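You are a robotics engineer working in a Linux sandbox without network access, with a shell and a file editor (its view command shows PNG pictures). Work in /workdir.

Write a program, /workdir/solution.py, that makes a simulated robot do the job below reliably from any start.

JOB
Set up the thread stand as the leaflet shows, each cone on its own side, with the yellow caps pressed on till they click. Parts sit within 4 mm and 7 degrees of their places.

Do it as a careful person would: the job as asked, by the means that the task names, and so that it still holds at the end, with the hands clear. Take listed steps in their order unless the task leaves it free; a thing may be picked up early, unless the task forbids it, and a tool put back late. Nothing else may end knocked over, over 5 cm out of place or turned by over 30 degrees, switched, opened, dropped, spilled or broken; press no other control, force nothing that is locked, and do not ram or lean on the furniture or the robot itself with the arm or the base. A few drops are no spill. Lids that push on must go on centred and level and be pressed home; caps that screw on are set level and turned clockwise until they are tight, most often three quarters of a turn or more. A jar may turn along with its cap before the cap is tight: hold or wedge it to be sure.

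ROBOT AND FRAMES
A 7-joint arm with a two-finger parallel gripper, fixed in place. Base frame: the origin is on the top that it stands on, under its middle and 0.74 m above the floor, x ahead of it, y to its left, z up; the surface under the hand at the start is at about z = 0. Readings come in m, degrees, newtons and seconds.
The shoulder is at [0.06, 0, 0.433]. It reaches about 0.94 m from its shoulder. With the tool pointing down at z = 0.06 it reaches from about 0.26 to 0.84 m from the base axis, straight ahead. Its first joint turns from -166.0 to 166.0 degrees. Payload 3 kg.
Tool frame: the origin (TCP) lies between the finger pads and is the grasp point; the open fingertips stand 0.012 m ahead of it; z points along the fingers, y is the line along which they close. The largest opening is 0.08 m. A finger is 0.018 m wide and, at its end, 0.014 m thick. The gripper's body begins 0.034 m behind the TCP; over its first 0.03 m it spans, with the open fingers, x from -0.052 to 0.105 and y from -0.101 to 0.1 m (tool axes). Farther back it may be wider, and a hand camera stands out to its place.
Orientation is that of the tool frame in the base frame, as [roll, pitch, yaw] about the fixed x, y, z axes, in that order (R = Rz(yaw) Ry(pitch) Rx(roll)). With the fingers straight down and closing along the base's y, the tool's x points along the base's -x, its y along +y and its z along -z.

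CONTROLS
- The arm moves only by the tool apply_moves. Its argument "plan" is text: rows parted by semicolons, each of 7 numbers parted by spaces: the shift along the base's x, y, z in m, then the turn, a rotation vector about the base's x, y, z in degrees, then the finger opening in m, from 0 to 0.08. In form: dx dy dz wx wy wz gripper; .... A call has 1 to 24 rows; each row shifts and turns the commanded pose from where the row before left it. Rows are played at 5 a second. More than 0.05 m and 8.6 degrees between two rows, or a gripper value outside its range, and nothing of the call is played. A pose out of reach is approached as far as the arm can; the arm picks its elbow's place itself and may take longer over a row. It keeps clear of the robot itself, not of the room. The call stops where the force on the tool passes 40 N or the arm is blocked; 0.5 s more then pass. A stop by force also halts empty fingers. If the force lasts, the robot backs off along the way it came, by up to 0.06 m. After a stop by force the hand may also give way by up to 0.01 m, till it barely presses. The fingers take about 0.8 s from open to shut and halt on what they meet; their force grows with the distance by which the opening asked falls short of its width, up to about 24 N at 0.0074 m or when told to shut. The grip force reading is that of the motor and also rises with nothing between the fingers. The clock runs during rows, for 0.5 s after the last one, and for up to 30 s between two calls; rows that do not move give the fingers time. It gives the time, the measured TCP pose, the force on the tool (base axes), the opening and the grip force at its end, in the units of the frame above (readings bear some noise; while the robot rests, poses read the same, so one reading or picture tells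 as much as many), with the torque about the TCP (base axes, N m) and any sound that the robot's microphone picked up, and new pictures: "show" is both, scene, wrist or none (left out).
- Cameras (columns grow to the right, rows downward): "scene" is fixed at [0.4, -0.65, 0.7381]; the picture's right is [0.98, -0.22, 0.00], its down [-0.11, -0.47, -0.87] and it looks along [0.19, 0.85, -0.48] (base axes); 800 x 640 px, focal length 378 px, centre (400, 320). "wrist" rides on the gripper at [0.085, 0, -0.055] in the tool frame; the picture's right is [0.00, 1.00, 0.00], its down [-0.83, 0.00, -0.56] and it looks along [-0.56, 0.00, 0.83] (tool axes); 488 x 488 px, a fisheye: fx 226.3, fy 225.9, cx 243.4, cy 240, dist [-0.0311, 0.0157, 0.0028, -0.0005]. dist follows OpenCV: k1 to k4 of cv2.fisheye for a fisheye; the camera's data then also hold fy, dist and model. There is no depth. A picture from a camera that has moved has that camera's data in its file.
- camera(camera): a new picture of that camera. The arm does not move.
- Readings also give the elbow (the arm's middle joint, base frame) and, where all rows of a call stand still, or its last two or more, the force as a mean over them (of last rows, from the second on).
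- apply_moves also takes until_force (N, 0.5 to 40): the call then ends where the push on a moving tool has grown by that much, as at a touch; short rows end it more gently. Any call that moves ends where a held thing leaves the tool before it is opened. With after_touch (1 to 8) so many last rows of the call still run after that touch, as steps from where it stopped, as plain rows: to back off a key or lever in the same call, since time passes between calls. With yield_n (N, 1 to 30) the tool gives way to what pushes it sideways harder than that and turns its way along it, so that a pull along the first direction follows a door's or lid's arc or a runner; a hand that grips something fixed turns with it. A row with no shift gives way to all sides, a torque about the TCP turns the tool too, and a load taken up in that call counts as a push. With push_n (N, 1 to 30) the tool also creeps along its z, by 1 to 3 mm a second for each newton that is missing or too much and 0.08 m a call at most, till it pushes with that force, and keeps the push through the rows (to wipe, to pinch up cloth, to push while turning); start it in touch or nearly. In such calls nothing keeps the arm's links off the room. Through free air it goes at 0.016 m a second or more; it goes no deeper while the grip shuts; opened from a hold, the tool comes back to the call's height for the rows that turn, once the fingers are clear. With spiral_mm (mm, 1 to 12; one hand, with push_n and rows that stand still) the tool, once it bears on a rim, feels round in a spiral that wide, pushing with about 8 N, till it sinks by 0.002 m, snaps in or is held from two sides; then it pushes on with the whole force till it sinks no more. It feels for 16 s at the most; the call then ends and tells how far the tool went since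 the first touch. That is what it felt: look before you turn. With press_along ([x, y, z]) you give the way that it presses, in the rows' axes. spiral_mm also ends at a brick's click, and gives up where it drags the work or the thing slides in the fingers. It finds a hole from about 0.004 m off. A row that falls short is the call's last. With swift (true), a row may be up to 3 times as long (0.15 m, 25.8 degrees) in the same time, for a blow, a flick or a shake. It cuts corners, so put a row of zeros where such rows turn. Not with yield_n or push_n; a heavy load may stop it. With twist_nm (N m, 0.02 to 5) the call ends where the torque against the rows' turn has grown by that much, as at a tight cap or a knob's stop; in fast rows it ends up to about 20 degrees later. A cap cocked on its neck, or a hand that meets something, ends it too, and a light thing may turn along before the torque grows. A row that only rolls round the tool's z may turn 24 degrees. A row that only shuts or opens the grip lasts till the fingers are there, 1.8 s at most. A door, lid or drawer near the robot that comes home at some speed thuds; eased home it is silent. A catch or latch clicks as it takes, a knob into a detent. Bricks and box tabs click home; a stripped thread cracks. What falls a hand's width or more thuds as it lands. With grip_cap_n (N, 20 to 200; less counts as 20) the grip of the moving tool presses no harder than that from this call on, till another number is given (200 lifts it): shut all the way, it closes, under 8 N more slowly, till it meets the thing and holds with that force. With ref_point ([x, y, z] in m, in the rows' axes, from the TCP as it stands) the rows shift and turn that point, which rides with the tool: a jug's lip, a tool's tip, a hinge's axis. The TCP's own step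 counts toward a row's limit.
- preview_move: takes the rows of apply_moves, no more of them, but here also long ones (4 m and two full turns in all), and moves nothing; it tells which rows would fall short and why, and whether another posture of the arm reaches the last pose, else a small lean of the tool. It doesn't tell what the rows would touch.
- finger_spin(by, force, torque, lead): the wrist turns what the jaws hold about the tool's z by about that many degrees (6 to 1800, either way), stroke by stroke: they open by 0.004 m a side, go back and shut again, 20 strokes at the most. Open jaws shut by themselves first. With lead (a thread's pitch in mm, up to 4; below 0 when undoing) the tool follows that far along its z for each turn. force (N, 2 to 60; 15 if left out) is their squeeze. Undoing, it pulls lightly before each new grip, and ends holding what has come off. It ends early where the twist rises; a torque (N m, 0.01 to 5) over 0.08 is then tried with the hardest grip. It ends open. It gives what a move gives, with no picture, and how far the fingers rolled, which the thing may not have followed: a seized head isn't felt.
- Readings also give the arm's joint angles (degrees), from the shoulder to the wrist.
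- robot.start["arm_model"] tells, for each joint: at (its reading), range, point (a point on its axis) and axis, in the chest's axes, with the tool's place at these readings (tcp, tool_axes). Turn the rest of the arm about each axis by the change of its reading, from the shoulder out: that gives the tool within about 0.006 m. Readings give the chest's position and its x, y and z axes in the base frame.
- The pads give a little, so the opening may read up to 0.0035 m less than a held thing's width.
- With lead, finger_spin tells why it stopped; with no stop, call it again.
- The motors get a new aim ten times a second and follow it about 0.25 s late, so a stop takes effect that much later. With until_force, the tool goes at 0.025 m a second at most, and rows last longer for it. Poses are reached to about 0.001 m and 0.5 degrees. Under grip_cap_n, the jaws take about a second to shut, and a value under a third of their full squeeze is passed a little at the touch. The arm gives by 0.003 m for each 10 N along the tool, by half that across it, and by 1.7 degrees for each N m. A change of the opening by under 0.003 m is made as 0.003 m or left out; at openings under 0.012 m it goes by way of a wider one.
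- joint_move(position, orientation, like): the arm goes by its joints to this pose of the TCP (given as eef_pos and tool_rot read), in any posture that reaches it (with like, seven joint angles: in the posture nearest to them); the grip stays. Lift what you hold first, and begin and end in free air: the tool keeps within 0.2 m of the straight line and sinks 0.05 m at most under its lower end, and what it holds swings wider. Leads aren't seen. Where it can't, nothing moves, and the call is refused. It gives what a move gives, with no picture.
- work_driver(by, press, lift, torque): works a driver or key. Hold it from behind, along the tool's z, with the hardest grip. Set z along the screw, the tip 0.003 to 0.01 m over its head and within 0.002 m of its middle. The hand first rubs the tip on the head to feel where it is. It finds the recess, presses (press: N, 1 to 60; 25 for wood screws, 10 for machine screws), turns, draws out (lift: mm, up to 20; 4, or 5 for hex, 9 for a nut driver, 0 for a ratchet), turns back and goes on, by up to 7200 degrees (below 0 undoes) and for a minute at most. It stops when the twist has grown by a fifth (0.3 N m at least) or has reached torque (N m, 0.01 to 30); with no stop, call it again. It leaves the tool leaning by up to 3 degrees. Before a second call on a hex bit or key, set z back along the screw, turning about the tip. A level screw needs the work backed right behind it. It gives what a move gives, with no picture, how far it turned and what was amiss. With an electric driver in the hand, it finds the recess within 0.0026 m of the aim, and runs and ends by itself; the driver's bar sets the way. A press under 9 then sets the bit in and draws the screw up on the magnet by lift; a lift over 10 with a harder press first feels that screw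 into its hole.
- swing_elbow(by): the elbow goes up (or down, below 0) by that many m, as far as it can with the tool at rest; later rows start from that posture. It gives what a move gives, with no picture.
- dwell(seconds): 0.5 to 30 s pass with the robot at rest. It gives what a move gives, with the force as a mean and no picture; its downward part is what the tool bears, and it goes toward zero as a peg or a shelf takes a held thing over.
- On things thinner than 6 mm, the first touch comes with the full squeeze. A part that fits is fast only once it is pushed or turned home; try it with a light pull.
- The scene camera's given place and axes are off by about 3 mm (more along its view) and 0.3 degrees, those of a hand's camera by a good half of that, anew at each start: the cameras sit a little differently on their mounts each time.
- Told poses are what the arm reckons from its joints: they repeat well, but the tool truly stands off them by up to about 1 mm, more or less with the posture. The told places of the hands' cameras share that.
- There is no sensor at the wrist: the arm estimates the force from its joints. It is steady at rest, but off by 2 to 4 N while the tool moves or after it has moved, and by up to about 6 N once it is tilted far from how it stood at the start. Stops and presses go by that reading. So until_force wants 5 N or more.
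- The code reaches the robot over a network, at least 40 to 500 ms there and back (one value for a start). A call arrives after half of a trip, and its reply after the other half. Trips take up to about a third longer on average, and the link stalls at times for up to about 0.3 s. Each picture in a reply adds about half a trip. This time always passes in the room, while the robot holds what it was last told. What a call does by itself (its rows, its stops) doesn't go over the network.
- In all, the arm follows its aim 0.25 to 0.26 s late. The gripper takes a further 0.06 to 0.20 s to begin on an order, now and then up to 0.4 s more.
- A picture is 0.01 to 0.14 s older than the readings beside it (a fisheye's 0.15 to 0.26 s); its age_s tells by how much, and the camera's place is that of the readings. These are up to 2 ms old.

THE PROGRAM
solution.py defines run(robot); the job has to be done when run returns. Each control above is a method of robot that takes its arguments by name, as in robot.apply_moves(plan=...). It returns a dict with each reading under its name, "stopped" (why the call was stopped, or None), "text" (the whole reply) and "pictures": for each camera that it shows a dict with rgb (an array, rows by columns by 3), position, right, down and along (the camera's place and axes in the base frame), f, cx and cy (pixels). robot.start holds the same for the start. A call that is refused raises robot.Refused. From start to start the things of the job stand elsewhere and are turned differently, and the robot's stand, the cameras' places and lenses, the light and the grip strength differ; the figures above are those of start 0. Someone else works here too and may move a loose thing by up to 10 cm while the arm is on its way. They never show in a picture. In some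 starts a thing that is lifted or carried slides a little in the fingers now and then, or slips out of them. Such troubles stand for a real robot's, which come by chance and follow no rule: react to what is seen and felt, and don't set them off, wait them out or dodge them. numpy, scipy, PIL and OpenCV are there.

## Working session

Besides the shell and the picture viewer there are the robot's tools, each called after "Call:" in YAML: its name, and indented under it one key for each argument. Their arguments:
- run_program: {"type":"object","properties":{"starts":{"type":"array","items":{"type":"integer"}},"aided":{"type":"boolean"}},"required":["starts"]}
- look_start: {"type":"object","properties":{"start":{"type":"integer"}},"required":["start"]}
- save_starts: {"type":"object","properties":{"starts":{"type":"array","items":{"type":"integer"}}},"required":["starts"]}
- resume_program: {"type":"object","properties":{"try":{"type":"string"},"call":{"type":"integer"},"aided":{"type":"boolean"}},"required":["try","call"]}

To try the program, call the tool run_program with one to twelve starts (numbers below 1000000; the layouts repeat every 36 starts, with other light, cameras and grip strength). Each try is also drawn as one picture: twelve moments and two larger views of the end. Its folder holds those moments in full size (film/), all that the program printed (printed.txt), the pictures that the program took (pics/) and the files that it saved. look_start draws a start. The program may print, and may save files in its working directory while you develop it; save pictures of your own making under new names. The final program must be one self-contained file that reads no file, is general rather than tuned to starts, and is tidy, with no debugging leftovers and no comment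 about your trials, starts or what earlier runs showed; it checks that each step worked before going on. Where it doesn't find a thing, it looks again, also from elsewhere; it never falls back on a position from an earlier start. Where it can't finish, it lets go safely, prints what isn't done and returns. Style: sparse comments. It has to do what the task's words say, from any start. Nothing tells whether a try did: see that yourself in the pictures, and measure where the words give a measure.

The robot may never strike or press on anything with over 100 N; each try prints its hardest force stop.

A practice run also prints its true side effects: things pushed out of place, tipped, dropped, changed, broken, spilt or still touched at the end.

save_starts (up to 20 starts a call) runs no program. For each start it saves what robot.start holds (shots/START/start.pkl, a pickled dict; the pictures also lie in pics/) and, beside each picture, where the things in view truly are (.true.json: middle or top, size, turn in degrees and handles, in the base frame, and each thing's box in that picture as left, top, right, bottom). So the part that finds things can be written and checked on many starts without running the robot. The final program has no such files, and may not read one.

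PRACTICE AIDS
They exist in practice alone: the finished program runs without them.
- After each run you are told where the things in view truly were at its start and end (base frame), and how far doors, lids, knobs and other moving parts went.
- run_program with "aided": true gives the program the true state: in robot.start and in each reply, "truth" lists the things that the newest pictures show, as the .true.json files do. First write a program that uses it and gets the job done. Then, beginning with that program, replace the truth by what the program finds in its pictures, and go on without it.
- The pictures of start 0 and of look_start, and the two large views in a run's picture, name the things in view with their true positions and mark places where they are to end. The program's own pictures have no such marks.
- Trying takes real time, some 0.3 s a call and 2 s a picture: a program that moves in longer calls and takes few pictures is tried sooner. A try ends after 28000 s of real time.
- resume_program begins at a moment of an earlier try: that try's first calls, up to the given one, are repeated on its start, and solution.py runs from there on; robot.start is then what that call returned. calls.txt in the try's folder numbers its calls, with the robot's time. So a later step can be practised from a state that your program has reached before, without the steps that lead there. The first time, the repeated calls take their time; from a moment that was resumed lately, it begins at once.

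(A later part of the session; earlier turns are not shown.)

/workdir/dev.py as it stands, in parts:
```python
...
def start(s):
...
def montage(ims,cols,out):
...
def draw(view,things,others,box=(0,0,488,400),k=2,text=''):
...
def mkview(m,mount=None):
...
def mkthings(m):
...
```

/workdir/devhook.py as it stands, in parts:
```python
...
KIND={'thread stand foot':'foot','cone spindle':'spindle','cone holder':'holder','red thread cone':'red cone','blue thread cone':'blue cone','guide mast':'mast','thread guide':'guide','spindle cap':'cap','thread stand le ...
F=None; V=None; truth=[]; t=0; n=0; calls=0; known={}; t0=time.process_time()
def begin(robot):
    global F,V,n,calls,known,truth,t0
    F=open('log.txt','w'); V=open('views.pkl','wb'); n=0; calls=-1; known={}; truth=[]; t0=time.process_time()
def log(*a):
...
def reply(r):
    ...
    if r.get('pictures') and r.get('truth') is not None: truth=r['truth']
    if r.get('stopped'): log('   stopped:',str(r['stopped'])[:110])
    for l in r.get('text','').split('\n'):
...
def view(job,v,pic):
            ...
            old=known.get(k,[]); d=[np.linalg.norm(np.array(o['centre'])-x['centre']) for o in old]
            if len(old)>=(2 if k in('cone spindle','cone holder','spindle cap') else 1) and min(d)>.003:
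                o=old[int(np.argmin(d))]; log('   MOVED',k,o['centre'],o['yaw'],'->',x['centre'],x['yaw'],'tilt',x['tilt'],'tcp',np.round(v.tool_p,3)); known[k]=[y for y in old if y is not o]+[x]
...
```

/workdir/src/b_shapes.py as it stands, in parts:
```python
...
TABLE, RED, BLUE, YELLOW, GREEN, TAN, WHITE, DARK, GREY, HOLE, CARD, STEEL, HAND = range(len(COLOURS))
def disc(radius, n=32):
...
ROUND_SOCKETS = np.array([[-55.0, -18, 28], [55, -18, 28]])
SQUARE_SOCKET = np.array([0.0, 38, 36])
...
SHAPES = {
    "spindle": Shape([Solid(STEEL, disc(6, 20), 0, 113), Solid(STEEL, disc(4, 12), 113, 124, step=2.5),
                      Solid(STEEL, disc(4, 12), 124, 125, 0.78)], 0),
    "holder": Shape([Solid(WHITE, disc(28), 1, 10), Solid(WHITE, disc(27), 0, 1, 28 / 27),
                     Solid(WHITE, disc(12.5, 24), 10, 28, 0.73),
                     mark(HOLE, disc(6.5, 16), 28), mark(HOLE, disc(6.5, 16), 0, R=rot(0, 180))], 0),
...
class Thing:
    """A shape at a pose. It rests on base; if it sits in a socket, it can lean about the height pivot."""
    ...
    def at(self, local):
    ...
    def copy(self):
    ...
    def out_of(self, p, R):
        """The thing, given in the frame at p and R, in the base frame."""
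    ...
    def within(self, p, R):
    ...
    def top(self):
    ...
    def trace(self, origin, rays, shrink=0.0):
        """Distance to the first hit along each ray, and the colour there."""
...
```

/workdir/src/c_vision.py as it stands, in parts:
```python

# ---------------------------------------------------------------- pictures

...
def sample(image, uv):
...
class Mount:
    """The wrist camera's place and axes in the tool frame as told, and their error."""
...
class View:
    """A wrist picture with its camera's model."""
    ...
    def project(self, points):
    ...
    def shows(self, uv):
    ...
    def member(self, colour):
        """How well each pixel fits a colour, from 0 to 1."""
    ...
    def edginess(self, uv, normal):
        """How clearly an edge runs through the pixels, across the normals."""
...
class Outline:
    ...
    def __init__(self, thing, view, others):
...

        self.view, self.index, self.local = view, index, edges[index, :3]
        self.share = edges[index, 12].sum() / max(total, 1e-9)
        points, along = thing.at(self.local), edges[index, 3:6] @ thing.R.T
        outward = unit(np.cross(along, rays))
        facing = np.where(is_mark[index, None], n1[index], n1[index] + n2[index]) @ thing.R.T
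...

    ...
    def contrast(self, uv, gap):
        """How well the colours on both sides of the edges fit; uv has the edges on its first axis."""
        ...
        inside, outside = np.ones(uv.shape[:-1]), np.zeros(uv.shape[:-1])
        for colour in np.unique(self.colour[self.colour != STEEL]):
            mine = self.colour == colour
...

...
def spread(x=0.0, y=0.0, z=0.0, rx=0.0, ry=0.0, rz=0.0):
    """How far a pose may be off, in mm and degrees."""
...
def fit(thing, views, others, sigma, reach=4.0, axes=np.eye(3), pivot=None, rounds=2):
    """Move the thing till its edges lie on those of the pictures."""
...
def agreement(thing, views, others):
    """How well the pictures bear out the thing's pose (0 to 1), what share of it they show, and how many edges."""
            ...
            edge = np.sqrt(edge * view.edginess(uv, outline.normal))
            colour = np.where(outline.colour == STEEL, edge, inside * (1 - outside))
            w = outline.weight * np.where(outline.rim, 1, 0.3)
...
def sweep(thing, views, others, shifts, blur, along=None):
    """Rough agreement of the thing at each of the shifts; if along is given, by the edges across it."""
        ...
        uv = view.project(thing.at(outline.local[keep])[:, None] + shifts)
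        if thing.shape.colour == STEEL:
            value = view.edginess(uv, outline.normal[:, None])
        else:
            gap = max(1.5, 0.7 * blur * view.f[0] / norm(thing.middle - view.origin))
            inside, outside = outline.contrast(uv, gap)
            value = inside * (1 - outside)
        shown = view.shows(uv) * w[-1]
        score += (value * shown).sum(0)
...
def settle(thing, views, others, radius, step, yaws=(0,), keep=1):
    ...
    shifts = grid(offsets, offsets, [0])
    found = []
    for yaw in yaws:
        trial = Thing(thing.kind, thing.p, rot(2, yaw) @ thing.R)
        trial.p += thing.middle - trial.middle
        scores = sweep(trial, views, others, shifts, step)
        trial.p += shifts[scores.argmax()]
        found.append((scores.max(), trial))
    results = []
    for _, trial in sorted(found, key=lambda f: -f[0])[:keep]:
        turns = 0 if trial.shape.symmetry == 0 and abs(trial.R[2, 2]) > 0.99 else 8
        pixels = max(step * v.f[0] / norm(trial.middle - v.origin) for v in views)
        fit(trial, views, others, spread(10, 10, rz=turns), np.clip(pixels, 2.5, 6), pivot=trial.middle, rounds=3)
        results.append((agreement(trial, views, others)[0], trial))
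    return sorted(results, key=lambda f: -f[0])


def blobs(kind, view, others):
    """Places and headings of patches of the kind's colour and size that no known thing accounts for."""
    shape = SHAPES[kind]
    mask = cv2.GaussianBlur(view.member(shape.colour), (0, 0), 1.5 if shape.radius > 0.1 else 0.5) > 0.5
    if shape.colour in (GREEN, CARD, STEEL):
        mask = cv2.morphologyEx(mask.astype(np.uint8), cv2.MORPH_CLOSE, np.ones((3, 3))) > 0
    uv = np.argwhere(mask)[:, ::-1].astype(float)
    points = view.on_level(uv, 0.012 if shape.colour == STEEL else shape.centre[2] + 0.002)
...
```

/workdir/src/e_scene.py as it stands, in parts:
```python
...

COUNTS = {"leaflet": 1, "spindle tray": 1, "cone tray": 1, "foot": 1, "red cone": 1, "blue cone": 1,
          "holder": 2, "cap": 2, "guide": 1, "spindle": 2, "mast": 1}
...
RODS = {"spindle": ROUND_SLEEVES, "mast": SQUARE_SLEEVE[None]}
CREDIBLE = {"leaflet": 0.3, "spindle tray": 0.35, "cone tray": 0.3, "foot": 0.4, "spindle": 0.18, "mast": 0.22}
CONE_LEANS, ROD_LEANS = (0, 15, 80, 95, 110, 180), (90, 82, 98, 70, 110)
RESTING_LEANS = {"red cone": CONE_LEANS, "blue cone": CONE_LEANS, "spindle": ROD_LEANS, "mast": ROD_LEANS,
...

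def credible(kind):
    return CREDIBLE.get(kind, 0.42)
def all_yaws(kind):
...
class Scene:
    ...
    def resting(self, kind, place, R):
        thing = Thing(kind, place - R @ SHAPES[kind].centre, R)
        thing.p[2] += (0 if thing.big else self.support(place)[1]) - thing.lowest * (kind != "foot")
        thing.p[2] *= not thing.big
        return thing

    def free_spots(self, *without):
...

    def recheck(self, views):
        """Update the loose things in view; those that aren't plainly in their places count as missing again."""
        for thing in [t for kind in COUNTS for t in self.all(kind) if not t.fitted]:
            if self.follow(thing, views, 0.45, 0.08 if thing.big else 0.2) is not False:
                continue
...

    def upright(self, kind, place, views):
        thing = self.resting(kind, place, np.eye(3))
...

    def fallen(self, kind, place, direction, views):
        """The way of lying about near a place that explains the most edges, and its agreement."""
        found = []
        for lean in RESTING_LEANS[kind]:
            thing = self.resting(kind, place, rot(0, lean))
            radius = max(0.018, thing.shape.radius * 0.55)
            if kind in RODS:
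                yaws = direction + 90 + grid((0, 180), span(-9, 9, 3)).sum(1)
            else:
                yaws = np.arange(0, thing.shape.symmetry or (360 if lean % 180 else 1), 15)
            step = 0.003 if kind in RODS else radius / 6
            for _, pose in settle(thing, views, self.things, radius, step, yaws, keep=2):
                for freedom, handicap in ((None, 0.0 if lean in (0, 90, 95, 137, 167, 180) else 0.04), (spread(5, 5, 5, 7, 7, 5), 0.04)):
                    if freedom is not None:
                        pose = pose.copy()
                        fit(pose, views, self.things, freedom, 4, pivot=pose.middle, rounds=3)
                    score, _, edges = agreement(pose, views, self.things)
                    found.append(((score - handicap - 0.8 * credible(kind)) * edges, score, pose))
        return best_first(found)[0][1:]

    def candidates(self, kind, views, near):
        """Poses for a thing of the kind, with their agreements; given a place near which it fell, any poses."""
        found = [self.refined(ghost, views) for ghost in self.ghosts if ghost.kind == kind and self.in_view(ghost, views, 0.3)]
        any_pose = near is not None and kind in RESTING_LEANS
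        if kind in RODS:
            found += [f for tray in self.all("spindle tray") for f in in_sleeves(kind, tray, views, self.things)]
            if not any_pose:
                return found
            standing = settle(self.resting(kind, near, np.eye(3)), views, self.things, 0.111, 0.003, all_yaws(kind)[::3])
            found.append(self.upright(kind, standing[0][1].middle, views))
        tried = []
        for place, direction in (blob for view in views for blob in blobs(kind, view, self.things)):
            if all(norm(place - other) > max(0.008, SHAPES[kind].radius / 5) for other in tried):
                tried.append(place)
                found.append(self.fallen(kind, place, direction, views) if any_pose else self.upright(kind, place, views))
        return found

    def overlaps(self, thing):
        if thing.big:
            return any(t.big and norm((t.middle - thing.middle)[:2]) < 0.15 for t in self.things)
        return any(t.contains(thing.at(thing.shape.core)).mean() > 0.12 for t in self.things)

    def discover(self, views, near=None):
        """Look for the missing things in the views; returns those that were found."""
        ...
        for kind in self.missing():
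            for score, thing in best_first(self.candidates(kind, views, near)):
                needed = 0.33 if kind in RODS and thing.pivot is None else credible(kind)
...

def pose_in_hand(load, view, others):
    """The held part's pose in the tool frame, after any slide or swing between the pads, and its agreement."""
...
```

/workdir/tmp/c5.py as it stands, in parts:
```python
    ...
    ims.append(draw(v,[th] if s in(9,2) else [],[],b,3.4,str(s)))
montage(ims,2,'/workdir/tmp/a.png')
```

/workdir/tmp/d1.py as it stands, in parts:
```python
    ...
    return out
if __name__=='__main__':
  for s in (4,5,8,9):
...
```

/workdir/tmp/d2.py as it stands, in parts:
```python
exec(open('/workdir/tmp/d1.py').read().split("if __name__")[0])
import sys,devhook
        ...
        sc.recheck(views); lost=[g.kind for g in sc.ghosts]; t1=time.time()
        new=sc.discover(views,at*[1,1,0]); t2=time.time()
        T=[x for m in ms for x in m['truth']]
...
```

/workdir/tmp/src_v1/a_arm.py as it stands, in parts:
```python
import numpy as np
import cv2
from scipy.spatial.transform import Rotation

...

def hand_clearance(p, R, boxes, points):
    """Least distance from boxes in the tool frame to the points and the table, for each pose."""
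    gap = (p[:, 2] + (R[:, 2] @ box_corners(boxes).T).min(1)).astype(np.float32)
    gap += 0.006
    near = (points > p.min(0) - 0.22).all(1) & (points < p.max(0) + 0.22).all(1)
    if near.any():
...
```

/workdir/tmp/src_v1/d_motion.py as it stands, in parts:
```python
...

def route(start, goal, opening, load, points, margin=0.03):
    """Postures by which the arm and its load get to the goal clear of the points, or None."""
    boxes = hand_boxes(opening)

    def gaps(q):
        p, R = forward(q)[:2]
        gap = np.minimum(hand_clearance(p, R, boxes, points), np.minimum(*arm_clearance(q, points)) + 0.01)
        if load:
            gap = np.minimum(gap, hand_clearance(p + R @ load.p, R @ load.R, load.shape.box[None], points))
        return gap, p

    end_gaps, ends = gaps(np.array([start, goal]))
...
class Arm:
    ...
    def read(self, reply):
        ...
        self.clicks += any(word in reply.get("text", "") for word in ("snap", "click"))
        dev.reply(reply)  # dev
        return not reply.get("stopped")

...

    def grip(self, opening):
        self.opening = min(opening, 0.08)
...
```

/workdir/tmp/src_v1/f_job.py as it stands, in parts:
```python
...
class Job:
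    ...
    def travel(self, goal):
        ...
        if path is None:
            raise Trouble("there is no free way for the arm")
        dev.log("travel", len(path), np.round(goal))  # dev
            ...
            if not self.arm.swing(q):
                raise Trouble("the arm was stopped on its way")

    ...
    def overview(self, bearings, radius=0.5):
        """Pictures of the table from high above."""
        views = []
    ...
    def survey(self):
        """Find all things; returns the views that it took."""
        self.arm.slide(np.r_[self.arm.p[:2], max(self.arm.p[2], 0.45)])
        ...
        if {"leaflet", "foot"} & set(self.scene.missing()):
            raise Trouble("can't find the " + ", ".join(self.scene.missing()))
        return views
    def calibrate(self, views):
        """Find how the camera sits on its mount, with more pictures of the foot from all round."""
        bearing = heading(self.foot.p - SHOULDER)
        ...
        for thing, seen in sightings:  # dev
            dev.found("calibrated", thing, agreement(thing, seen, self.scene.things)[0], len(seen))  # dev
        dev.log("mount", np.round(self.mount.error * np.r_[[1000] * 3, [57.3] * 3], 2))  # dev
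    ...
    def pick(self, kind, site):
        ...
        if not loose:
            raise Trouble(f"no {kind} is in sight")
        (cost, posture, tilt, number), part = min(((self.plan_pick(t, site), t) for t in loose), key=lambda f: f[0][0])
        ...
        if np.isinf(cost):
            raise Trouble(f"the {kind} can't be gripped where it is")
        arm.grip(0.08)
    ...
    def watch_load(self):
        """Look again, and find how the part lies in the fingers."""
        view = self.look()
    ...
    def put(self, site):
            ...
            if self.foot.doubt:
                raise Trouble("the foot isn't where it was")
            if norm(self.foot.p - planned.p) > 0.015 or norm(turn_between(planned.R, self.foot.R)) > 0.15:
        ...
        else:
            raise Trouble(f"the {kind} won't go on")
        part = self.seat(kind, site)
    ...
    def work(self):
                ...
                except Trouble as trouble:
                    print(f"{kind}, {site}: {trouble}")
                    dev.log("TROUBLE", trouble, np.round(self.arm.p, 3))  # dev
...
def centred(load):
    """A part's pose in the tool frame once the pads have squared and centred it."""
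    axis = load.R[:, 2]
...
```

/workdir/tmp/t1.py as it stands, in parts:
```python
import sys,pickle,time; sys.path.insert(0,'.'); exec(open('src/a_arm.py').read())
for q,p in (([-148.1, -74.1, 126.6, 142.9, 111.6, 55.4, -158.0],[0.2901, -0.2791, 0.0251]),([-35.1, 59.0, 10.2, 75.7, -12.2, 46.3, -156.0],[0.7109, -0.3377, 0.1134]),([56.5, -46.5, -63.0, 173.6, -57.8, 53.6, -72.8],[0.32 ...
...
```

```bash
cd /workdir && python3 - <<'E'
s=open('src/c_vision.py').read()
old=s[s.index("    found = []\n    for i in sorted(np.nonzero((sizes"):]
new='''    found = []
    for i in sorted(np.nonzero((sizes > 0.15) & (sizes < 4))[0], key=lambda i: abs(np.log(sizes[i]))):
        patch = points[labels == i]
        place = np.average(patch, 0, areas[labels == i])
        axes = np.linalg.eigh((patch - place).T @ (patch - place))[1]
        _, width, length = np.ptp(patch @ axes, axis=0)
        if shape.colour != STEEL or max(0.4 * shape.height, 3 * width) < length < 1.5 * shape.height:
            found.append((place, heading(axes[:, 2])))
    return found


def amid_table(place, radius, views, others):
    """Whether the table top, or things known to be on it, show all round a place."""
    ring = np.column_stack([place[:2] + disc(radius), np.zeros(32)])
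    shown, fitting = 0, 0
    for view in views:
        uv = view.project(ring)
        known = np.any([np.isfinite(t.trace(view.origin, unit(ring - view.origin), -3 * MM)[0])
                        for t in others + [view.hand]], 0)
        shown += view.shows(uv).sum()
        fitting += (view.shows(uv) & (known | (sample(view.member(TABLE), uv) > 0.3))).sum()
    return fitting > 0.7 * shown
'''
s=s.replace(old,new)
open('src/c_vision.py','w').write(s)

s=open('src/e_scene.py').read()
old=s[s.index("CONE_LEANS, ROD"):s.index("def credible")]
new='''RESTING_LEANS = {"red cone": (0, 95, 180), "blue cone": (0, 95, 180), "holder": (0, 90, 137, 180), "cap": (0, 90, 180),
                 "guide": (0, 167, -90), "spindle": (90,), "mast": (90,)}
PROPPED_LEANS = {"red cone": (15, 80, 110), "blue cone": (15, 80, 110), "holder": (15, 35, 160), "cap": (25, 155),
                 "guide": (12, -12, 180), "spindle": (70, 82, 98, 110), "mast": (70, 82, 98, 110)}


'''
s=s.replace(old,new)
s=s.replace('''        thing.p[2] += (0 if thing.big else self.support(place)[1]) - thing.lowest * (kind != "foot")
        thing.p[2] *= not thing.big
        return thing
''','''        thing.p[2] = 0 if thing.big else thing.p[2] + self.support(place)[1] - thing.lowest
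        return thing

    def can_rest(self, thing, propped):
        """Whether the thing stays out of the floors and touches one, with something under it if it needs a prop."""
        corners = thing.at(thing.shape.corners)
        height = min(p[2] - self.support(p)[1] for p in corners[np.argsort(corners[:, 2])[::4]])
        if not propped:
            return abs(height) < 0.005
        points, own = self.points(), thing.at(thing.shape.points)
        points = points[(points[:, 2] > 0.006) & (norm(points - thing.middle) < thing.shape.radius + 0.01)]
        return height > -0.005 and norm(points[:, None] - own).min(initial=1) < 0.011
''')
old=s[s.index("    def fallen("):s.index("    def overlaps")]
new='''    def fallen(self, kind, place, direction, views):
        """The way of lying about near a place that explains the most edges, and its agreement."""
        found = [(-np.inf, 0.0, self.resting(kind, place, np.eye(3)))]
        for lean in RESTING_LEANS[kind] + PROPPED_LEANS[kind]:
            thing = self.resting(kind, place, rot(0, lean))
            radius = max(0.018, thing.shape.radius * 0.55)
            if kind in RODS:
                step, yaws = 0.003, direction + 90 + grid((0, 180), span(-9, 9, 3)).sum(1)
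            else:
                step, yaws = radius / 6, np.arange(0, thing.shape.symmetry or (360 if lean % 180 else 1), 15)
            for _, flat in settle(thing, views, self.things, radius, step, yaws, keep=2):
                free = flat.copy()
                fit(free, views, self.things, spread(5, 5, 5, 7, 7, 5), 4, pivot=free.middle, rounds=3)
                for pose, propped in ((flat, lean in PROPPED_LEANS[kind]), (free, True)):
                    if self.can_rest(pose, propped) and not self.overlaps(pose):
                        score, _, edges = agreement(pose, views, self.things)
                        score -= 0.05 * propped
                        found.append(((score - 0.8 * credible(kind)) * edges, score, pose))
        return best_first(found)[0][1:]

    def candidates(self, kind, views, near, radius):
        """Poses for a thing of the kind with their agreements: upright ones, or any within the radius of a place."""
        ghosts = [self.refined(t, views) for t in self.ghosts if t.kind == kind and self.in_view(t, views, 0.3)]
        found = [(score + 0.04, pose) for score, pose in ghosts]
        any_pose = near is not None and kind in RESTING_LEANS
        if kind in RODS:
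            found += [f for tray in self.all("spindle tray") for f in in_sleeves(kind, tray, views, self.things)]
            if not any_pose:
                return found
            standing = settle(self.resting(kind, near, np.eye(3)), views, self.things, 0.111, 0.003, all_yaws(kind)[::3])
            found.append(self.upright(kind, standing[0][1].middle, views))
        size, tried = SHAPES[kind].radius, []
        for view in views:
            patches = [(place, direction) for place, direction in blobs(kind, view, self.things)
                       if not any_pose or norm(place - near) < radius and amid_table(place, size + 0.015, views, self.things)]
            for place, direction in patches[:4]:
                if all(norm(place - other) > max(0.008, size / 5) for other in tried):
                    tried.append(place)
                    found.append(self.fallen(kind, place, direction, views) if any_pose else self.upright(kind, place, views))
        return found

'''
s=s.replace(old,new)
s=s.replace("def discover(self, views, near=None):","def discover(self, views, near=None, radius=np.inf):").replace("self.candidates(kind, views, near)):","self.candidates(kind, views, near, radius)):")
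s=s.replace('''0.08 if thing.big else 0.2)''','''0.08 if thing.big or thing.kind == "guide" else 0.15)''')
open('src/e_scene.py','w').write(s)
E
sed -i 's/new=sc.discover(views,at\*\[1,1,0\])/new=sc.discover(views,at*[1,1,0],0.3)/' tmp/d2.py
(python3 tmp/d2.py 4 5 > tmp/o1 2>&1 & python3 tmp/d2.py 8 9 > tmp/o2 2>&1; wait; cat tmp/o1 tmp/o2) | sed 's/| lost \[[^]]*\]//; s/missing \[\]//; s/  */ /g'
```

```text
4 spindle | spindle 0.69 e[-122 -299 -6] lean 90/81 | missing ['guide'] 0+3s
4 mast | cap 0.50 e[ 0 3 -1] lean 0/0; guide 0.41 e[0 6 0] lean 0/0; mast 0.50 e[-157 -177 14] lean 98/90 | 0+2s
4 holder | holder 0.85 e[ 0 0 -1] lean 12/12 | missing ['guide'] 0+6s
4 cap | cap 0.81 e[0 0 0] lean 180/180 | missing ['guide'] 0+2s
4 guide | guide 0.63 e[1 1 0] lean 0/0 | 0+2s
4 spindle | spindle 0.52 e[3 6 0] lean 90/90 | 0+2s
4 holder | holder 0.73 e[ 0 1 -13] lean 180/4 | 0+5s
4 blue cone | blue cone 0.64 e[ 2 -1 -5] lean 95/95 | missing ['guide'] 0+5s
5 spindle | spindle 0.58 e[11 -5 0] lean 86/86 | 0+2s
5 mast | mast 0.61 e[0 1 0] lean 0/0 | 0+2s
5 holder | holder 0.89 e[ 0 0 -1] lean 18/18 | 0+4s
5 cap | cap 0.81 e[ 0 -1 0] lean 0/0; mast 0.72 e[ 0 -1 2] lean 72/71 | missing ['red cone'] 0+5s
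5 guide | guide 0.57 e[ 0 -1 8] lean 6/172; mast 0.72 e[-1 1 1] lean 71/71 | missing ['red cone'] 0+6s
5 spindle | spindle 0.55 e[1 0 0] lean 0/0; mast 0.69 e[ 0 -3 3] lean 71/71 | missing ['red cone'] 0+4s
5 blue cone | red cone 0.92 e[0 0 0] lean 0/0; blue cone 0.86 e[1 0 0] lean 0/0; guide 0.57 e[ 1 -2 8] lean 6/172; spindle 0.29 e[-10 -17 0] lean 86/86 | missing ['spindle', 'mast'] 0+8s
8 spindle | spindle 0.43 e[71 -1 -1] lean 0/0 | missing ['cap'] 0+2s
8 mast | mast 0.53 e[0 0 0] lean 0/0 | 0+5s
8 holder | holder 0.76 e[ 1 -1 0] lean 15/13; spindle 0.45 e[-4 3 -8] lean 90/83; spindle 0.32 e[-2 0 -1] lean 1/0 | 0+8s
8 red cone | red cone 0.71 e[ 0 0 -1] lean 104/104; holder 0.56 e[-10 0 0] lean 0/0; cap 0.84 e[0 0 0] lean 0/0 | missing ['spindle', 'mast'] 0+6s
8 cap | cap 0.82 e[0 0 0] lean 0/0; cap 0.77 e[ 0 -1 0] lean 0/0 | missing ['spindle', 'mast'] 0+3s
8 guide | guide 0.69 e[ 0 -1 1] lean 8/7 | missing ['spindle', 'mast'] 0+6s
8 spindle | holder 0.82 e[1 0 0] lean 0/0; spindle 0.48 e[-2 0 -6] lean 90/84; spindle 0.44 e[-3 3 -8] lean 90/83 | missing ['mast'] 0+11s
8 holder | holder 0.89 e[1 1 0] lean 0/0; spindle 0.51 e[ 0 -43 50] lean 0/84; mast 0.40 e[-97 65 -64] lean 84/0 | missing ['holder'] 0+9s
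8 blue cone | blue cone 0.67 e[0 0 1] lean 95/95; holder 0.68 e[0 0 0] lean 0/0; spindle 0.48 e[-1 -2 0] lean 90/90; spindle 0.52 e[329 -83 -1] lean 98/83; mast 0.42 e[-128 62 -48] lean 70/0 | 0+23s
8 cap | holder 0.68 e[0 0 0] lean 0/0; cap 0.78 e[0 0 0] lean 0/0; spindle 0.48 e[-7 2 0] lean 90/90; spindle 0.41 e[-1 -6 12] lean 106/83 | missing ['mast'] 0+11s
9 spindle | spindle 0.65 e[ 0 -1 0] lean 90/90 | 0+1s
9 mast | mast 0.88 e[1 1 1] lean 93/90 | 0+4s
9 holder | holder 0.89 e[0 0 0] lean 20/19; guide 0.45 e[-1 -2 0] lean 0/0 | 0+4s
9 red cone | red cone 0.73 e[ 0 -1 1] lean 95/95; cap 0.82 e[-1 0 0] lean 0/0 | 0+2s
9 guide | red cone 0.72 e[ 0 -1 1] lean 95/95; guide 0.68 e[0 0 0] lean 0/0 | 0+3s
9 spindle | spindle 0.64 e[-5 7 0] lean 90/90 | missing ['red cone'] 0+2s
9 holder | holder 0.70 e[0 0 1] lean 137/137 | missing ['red cone'] 0+6s
9 blue cone | red cone 0.80 e[ 0 -1 1] lean 95/95; blue cone 0.80 e[-1 -1 1] lean 1/0 | 0+4s
9 cap | blue cone 0.72 e[-1 -1 1] lean 95/95 | missing ['red cone', 'cap', 'guide'] 1+2s
```

```bash
cd /workdir && cat > tmp/d3.py <<'E'
exec(open('/workdir/tmp/d1.py').read().split("if __name__")[0])
ims=[]
for s,i in ((4,0),(4,1),(8,0)):
    kind,at,ms,t=drops(14,s)[i]
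    sc=Scene(); sc.things=mkthings(ms[0]); views=[mkview(m) for m in ms]
    new=sc.discover(views,at*[1,1,0],0.3)
    for v in views:
        a=draw(v,new+sc.all('leaflet'),sc.things,(20,0,468,400),1,f'{s} {kind}')
        b=(np.repeat(v.member(STEEL)[:400,20:468,None],3,2)*255).astype(np.uint8).copy()
        for p,d in blobs(kind,v,sc.things):
            u=v.project(p)-[20,0]; cv2.circle(b,(int(u[0]),int(u[1])),5,(0,0,255) if amid_table(p,.08,views,sc.things) else (255,0,0),2)
        ims+=[a,b]
montage(ims,4,'/workdir/tmp/a.png')
E
python3 tmp/d3.py
```

```text
(no output)
```

View /workdir/tmp/a.png

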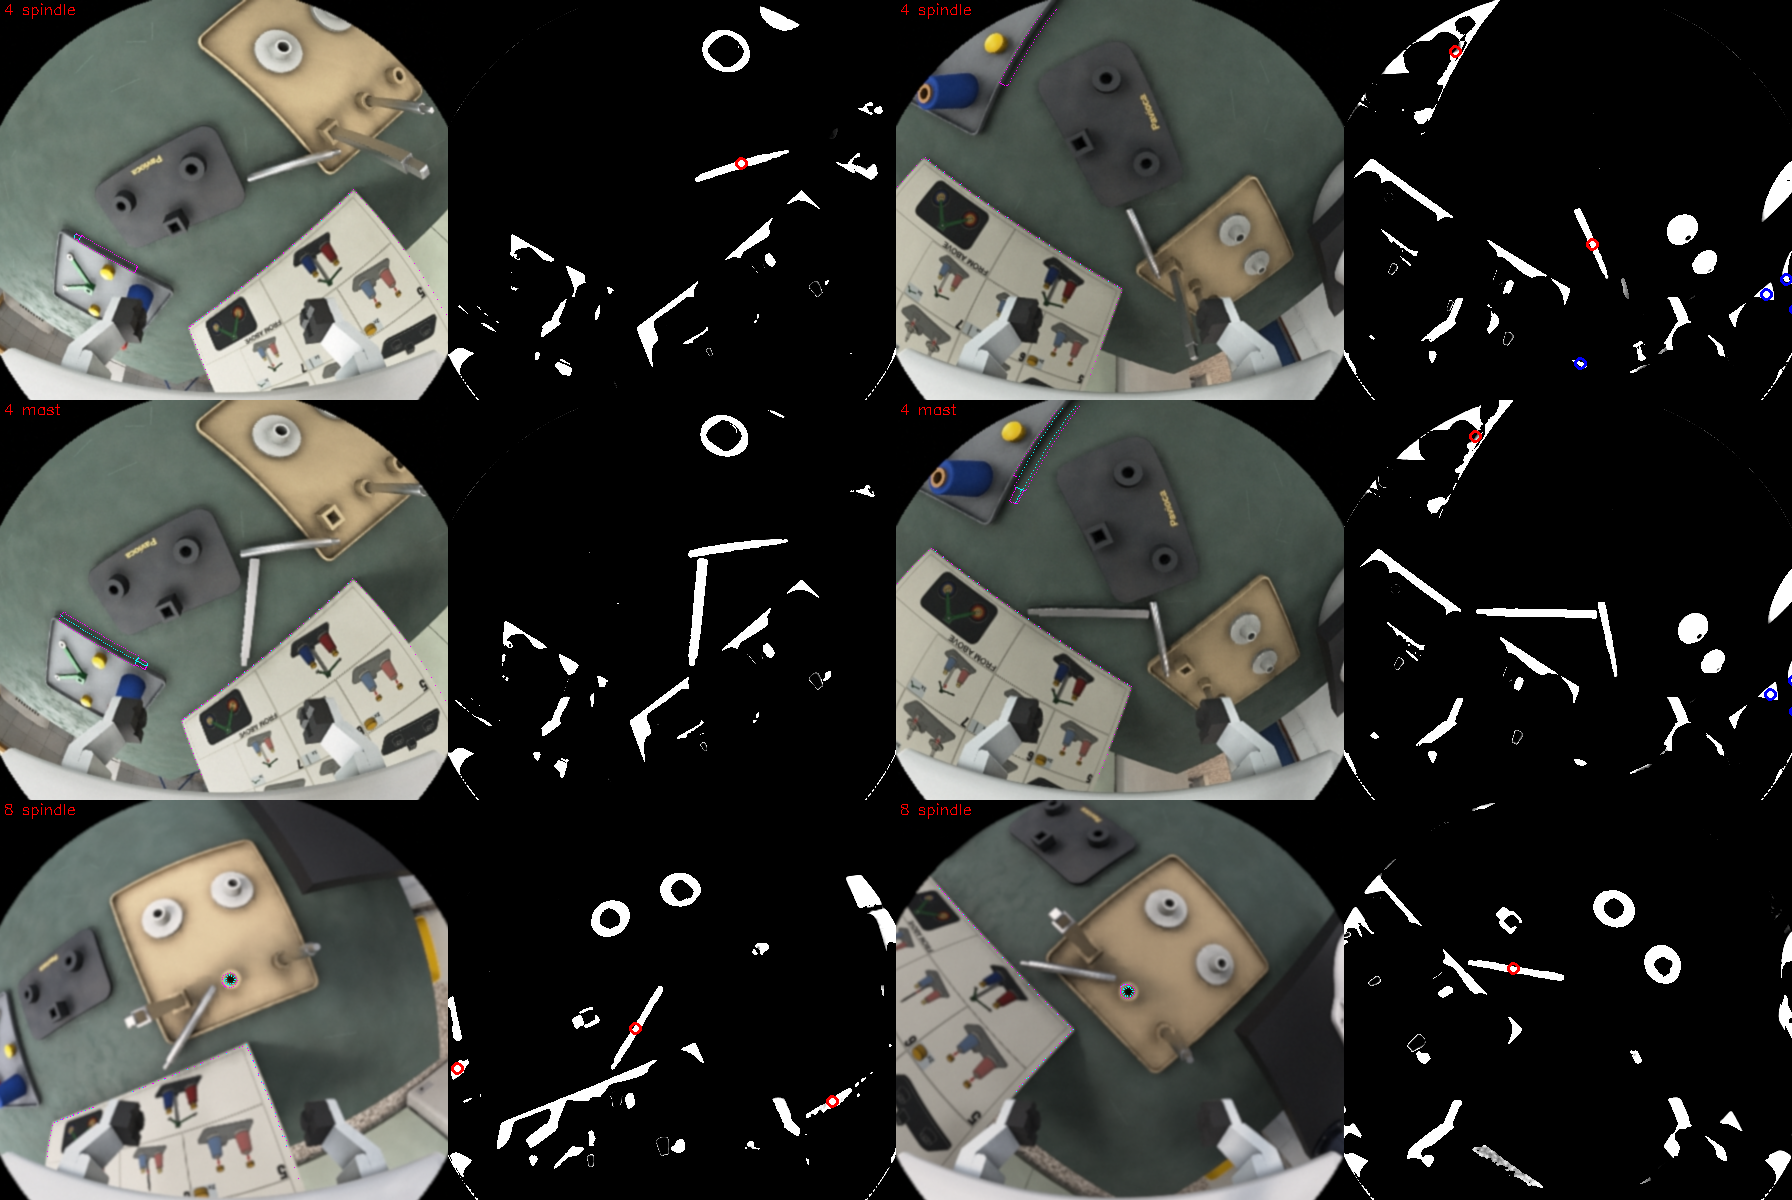

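```bash
cd /workdir && python3 - <<'E'
s=open('src/a_arm.py').read()
s=s.replace("    gap += 0.006\n","")
open('src/a_arm.py','w').write(s)

s=open('src/c_vision.py').read()
s=s.replace('''        self.view, self.index, self.local = view, index, edges[index, :3]
''','''        self.view, self.index, self.local = view, index, edges[index, :3]
        # Steel that lies flat mirrors the ceiling; steel that stands has no colour of its own.
        self.tinted = thing.shape.colour != STEEL or thing.lean > 55
''')
s=s.replace("for colour in np.unique(self.colour[self.colour != STEEL]):","for colour in np.unique(self.colour) if self.tinted else []:")
s=s.replace("colour = np.where(outline.colour == STEEL, edge, inside * (1 - outside))","colour = inside * (1 - outside) if outline.tinted else edge")
s=s.replace('''        if thing.shape.colour == STEEL:
            value = view.edginess(uv, outline.normal[:, None])
        else:
            gap = max(1.5, 0.7 * blur * view.f[0] / norm(thing.middle - view.origin))
            inside, outside = outline.contrast(uv, gap)
            value = inside * (1 - outside)
''','''        if outline.tinted:
            inside, outside = outline.contrast(uv, max(1.5, 0.7 * blur * view.f[0] / norm(thing.middle - view.origin)))
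            value = inside * (1 - outside)
        else:
            value = view.edginess(uv, outline.normal[:, None])
''')
open('src/c_vision.py','w').write(s)

s=open('src/d_motion.py').read()
s=s.replace('''    def grip(self, opening):''','''    def relax(self):
        """Stop pushing."""
        self.slide(self.p)

    def grip(self, opening):''')
open('src/d_motion.py','w').write(s)

s=open('src/e_scene.py').read()
s=s.replace('''    def recheck(self, views):
        """Update the loose things in view; those that aren't plainly in their places count as missing again."""
        for thing in [t for kind in COUNTS for t in self.all(kind) if not t.fitted]:
''','''    def loose_near(self, point, radius):
        return [t for kind in COUNTS for t in self.all(kind)
                if not t.fitted and norm((t.middle - point)[:2]) < radius + t.shape.radius]

    def recheck(self, views, point):
        """Update the loose things round a point; those that aren't plainly in their places count as missing again."""
        for thing in self.loose_near(point, 0.17):
''')
old=s[s.index("def pose_in_hand"):]
new='''def pose_in_hand(load, view, others, expected):
    """The held part's pose in the tool frame, after any slide or swing between the pads, and its agreement."""
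    p, R = view.tool_p, view.tool_R
    is_rod = load.kind in RODS
    view.carried = []

    def fitted(pose):
        axes = np.column_stack([np.cross(R[:, 1], pose.R[:, 2]), R[:, 1], pose.R[:, 2]])
        along, swing = (0.3, 0.2) if is_rod else (1.5, 1.0 if load.kind == "guide" else 0.4)
        fit(pose, [view], others, spread(0.15, 0.7, along, 0.3, swing, 0.7 * bool(load.shape.symmetry)), 3, axes, p)
        return agreement(pose, [view], others)[0], pose

    held = load.out_of(p, R)
    if is_rod:
        held.p += rod_slide(held, view) * held.R[:, 2]
    score, best = fitted(held)
    dev.found("held", best, score)  # dev
    if not is_rod:
        slides, trials = np.arange(-0.02, 0.0121, 0.0005), []
        for pitch in span(-24, 24, 3) if load.kind == "guide" or score < expected - 0.2 else (0,):
            trial = load.out_of(p, R @ rot(1, pitch))
            scores = sweep(trial, [view], others, slides[:, None] * UP, 0.001, UP) - 3 * abs(slides) - abs(pitch) / 200
            trial.p += slides[scores.argmax()] * UP
            trials.append((scores.max(), trial))
        other, slid = best_first([fitted(trial) for _, trial in best_first(trials)[:3]])[0]
        if other > score + 0.07:
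            dev.found("  slid", slid, other)  # dev
            score, best = other, slid
    view.carried = [best]
    return best.within(p, R), score
'''
s=s.replace(old,new)
open('src/e_scene.py','w').write(s)
E
cat > src/f_plan.py <<'E'


# ---------------------------------------------------------------- planning

class Hold:
    """A way to grip a part, in mm in its own frame: the point between the pads, the width there,
    the hand's yaws that suit it, and the height that the fingertips must stay above."""

    def __init__(self, point, width, cost=0, yaws=range(0, 360, 15), above=-np.inf):
        self.point, self.width, self.above = MM * np.array(point), MM * width, MM * above
        self.cost, self.yaws = cost, np.array(yaws)


class Fitting:
    """How a part is fitted, in mm: its seat's height over the table, how far above the seat it meets the socket
    or rod that takes it, and from how far above that the camera sees both."""

    def __init__(self, seat, depth, hover, *holds):
        self.seat, self.depth, self.hover, self.holds = MM * seat, MM * depth, MM * hover, holds


SQUARE = (0, 90, 180, 270)
CONE_FITTING = Fitting(38, 97, 65, Hold((0, 0, 66), 42), Hold((0, 0, 16), 50, 4))
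FITTINGS = {
    "spindle": Fitting(10, 18, 35, Hold((0, 0, 100), 12), Hold((0, 0, 72), 12, 1.5)),
    "holder": Fitting(28, 107, 65, Hold((0, 0, 20), 24, above=12), Hold((0, 0, 5), 56, 3)),
    "red cone": CONE_FITTING,
    "blue cone": CONE_FITTING,
    "cap": Fitting(123, 12, 35, Hold((0, 0, 10), 26)),
    "mast": Fitting(10, 26, 35, Hold((0, 0, 146), 12, 0, SQUARE), Hold((0, 0, 105), 12, 1.5, SQUARE)),
    "guide": Fitting(165, 18, 35, Hold((0, -2, 10), 24, 0, (0, 180)), Hold((0, 0, 10), 20, 1, (90, 270), above=8)),
}
SITES = {"left": ROUND_SOCKETS[0], "right": ROUND_SOCKETS[1], "back": SQUARE_SOCKET}
APPROACH = 0.11

Grasp = namedtuple("Grasp", "cost posture part hold tilt opening number", defaults=[None] * 6)
Placing = namedtuple("Placing", "cost posture pose", defaults=[None] * 2)


def seat_on(foot, kind, site):
    seat = Thing(kind, MM * SITES[site] * [1, 1, 0] + FITTINGS[kind].seat * UP, np.eye(3)).out_of(foot.p, foot.R)
    seat.base, seat.pivot = foot, 0.022 - FITTINGS[kind].seat
    return seat


def grasp_poses(scene, part, hold, tilt, opening):
    """Tool poses that grip the part with that tilt against its axis, and how far the floor lifts them off it."""
    tips = box_corners(hand_boxes(opening)[6::2] * [0.9, 1, 1]).T
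    local = tool_axes(hold.yaws, tilt)
    along = np.maximum(hold.above - hold.point[2] - (local[:, 2] @ tips).min(1), 0)
    p, R = part.at(hold.point + along[:, None] * UP), part.R @ local
    floor = scene.support(part.at(hold.point))[1]
    rise = np.maximum(floor + 0.0015 - p[:, 2] - (R[:, 2] @ tips).min(1), 0)
    return p + rise[:, None] * UP, R, rise


def centred(load, hold):
    """A part's pose in the tool frame once the pads have squared and centred it."""
    axis = load.R[:, 2]
    R = turn(np.cross(axis, unit(axis * [1, 0, 1]))) @ load.R
    if load.shape.symmetry:
        R = R @ rot(2, wrap(heading(R[1]), 90))
    return Thing(load.kind, load.at(hold.point) * [1, 0, 1] - R @ hold.point, R)


def shortfall(load):
    """How far above its seat a part has to be let go, as the rod through it would meet the palm."""
    if load.kind in RODS:
        return 0.0
    lengths = span(0, FITTINGS[load.kind].depth, 0.001)
    tips, margin = load.at(lengths[:, None] * UP)[:, None], [0.007, 0.007, 0.004]
    hits = ((tips > HAND_BOXES[:, 0] - margin) & (tips < HAND_BOXES[:, 1] + margin)).all(2).any(1)
    return lengths[-1] - lengths[hits].min(initial=lengths[-1])


def plan_fit(load, width, seat, points, near):
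    """The cheapest way to bring a part that is held like this down to its seat."""
    fitting, short = FITTINGS[load.kind], shortfall(load)
    turns = seat.R @ rot(2, np.arange(0, 360, load.shape.symmetry or 15))
    R = turns @ load.R.T
    p = seat.p + short * UP - R @ load.p
    boxes = hand_boxes(min(width + 0.018, 0.08))
    strokes = np.tile((fitting.depth - short + fitting.hover) * UP, (len(p), 1))
    cost, postures = rate_strokes(p, R, strokes, hand_clearance(p, R, boxes, points) + 0.003, boxes, points, near)
    return Placing(cost.min(), postures[cost.argmin()], Thing(load.kind, seat.p, turns[cost.argmin()]))


def plan_rest(load, width, spots, points, near):
    """The cheapest way to set a held part down on one of the spots, as upright as the hand allows."""
    if not len(spots):
        return Placing(np.inf)
    boxes = hand_boxes(min(width + 0.018, 0.08))
    options = grid(np.arange(len(spots)), np.arange(0, 360, 30))
    places = spots[options[:, 0]]
    upright = np.degrees(np.arctan2(load.R[0, 2], -load.R[2, 2]))
    for lean in sorted(range(-150, 151, 8), key=abs):
        lean -= 2
        if abs(wrap(upright + lean)) > 92:
            continue
        R = tool_axes(options[:, 1], upright + lean)
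        lowest = min((load.at(load.shape.corners) @ R[0, 2]).min(), (box_corners(boxes[6:]) @ R[0, 2]).min() - 0.001)
        p = places - (R @ load.middle) * [1, 1, 0] - lowest * UP
        gap = np.minimum(hand_clearance(p, R, boxes[:6], points), hand_clearance(p, R, boxes[6:], points[points[:, 2] > 0.005]) + 0.01)
        cost, postures = rate_strokes(p, R, np.tile(0.07 * UP, (len(p), 1)), gap - 0.004, boxes, points, near)
        cost += options[:, 0] / 5
        if np.isfinite(cost.min()):
            best = cost.argmin()
            return Placing(cost[best] + abs(lean) / 6, postures[best], load.out_of(p[best], R[best]))
    return Placing(np.inf)


def plan_pick(scene, part, steepest, sequel, near):
    """The cheapest grasp of a part, tilted against it by steepest at most; sequel rates what is done with it then."""
    points = scene.points(part, part.base if part.base and part.base.kind in RODS else None)
    own = part.at(part.shape.points)
    options = [(hold.cost + extra + (abs(tilt) + abs(part.lean - abs(tilt))) / 40, hold, tilt, min(hold.width + spare, 0.08))
               for hold in FITTINGS[part.kind].holds for tilt in span(-steepest, steepest, 15)
               for spare, extra in ((0.024, 0), (0.011, 3))]
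    best = Grasp(np.inf)
    for least, hold, tilt, opening in sorted(options, key=lambda option: option[0]):
        if best.cost < least + 1:
            break
        p, R, rise = grasp_poses(scene, part, hold, tilt, opening)
        numbers = np.nonzero((rise < 0.011) & (R[:, 2, 2] < -0.42))[0]
        if not len(numbers):
            continue
        p, R, boxes = p[numbers], R[numbers], hand_boxes(opening)
        raised = points[points[:, 2] > scene.support(part.at(hold.point))[1] + 0.001]
        jaws = np.concatenate([boxes[6:], [boxes[6] * [1, 0, 1] + [[0, -opening / 2, 0], [0, opening / 2, 0]]]])
        gap = np.minimum(hand_clearance(p, R, boxes[:6], points), hand_clearance(p + UP, R, jaws, raised + UP) + 0.001)
        gap = np.minimum(gap, hand_clearance(p, R, boxes[:6], own) + 0.012)
        gap[hand_clearance(p + UP, R, boxes, own + UP) < 0.0005] = 0
        cost, postures = rate_strokes(p, R, APPROACH * way_out(R), gap, boxes, points, near)
        cost += least + (np.degrees(np.arccos(-R[:, 2, 2].clip(-1, 1))) - abs(part.lean - abs(tilt))) / 40
        for i in np.argsort(cost)[:2 if part.kind == "guide" else 1]:
            if cost[i] < best.cost:
                total = cost[i] + sequel(part, part.within(p[i], R[i]), hold.width) / 2
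                if total < best.cost:
                    best = Grasp(total, postures[i], part, hold, tilt, opening, numbers[i])
    return best
E
python3 - <<'E'
s=open('/workdir/src/a_arm.py').read()
s=s.replace("import numpy as np\nimport cv2\n","from collections import namedtuple\n\nimport cv2\nimport numpy as np\n")
old=s[s.index("def hand_clearance"):s.index("    near = (points > p.min(0)")]
new='''def hand_clearance(p, R, boxes, points, table=0.0):
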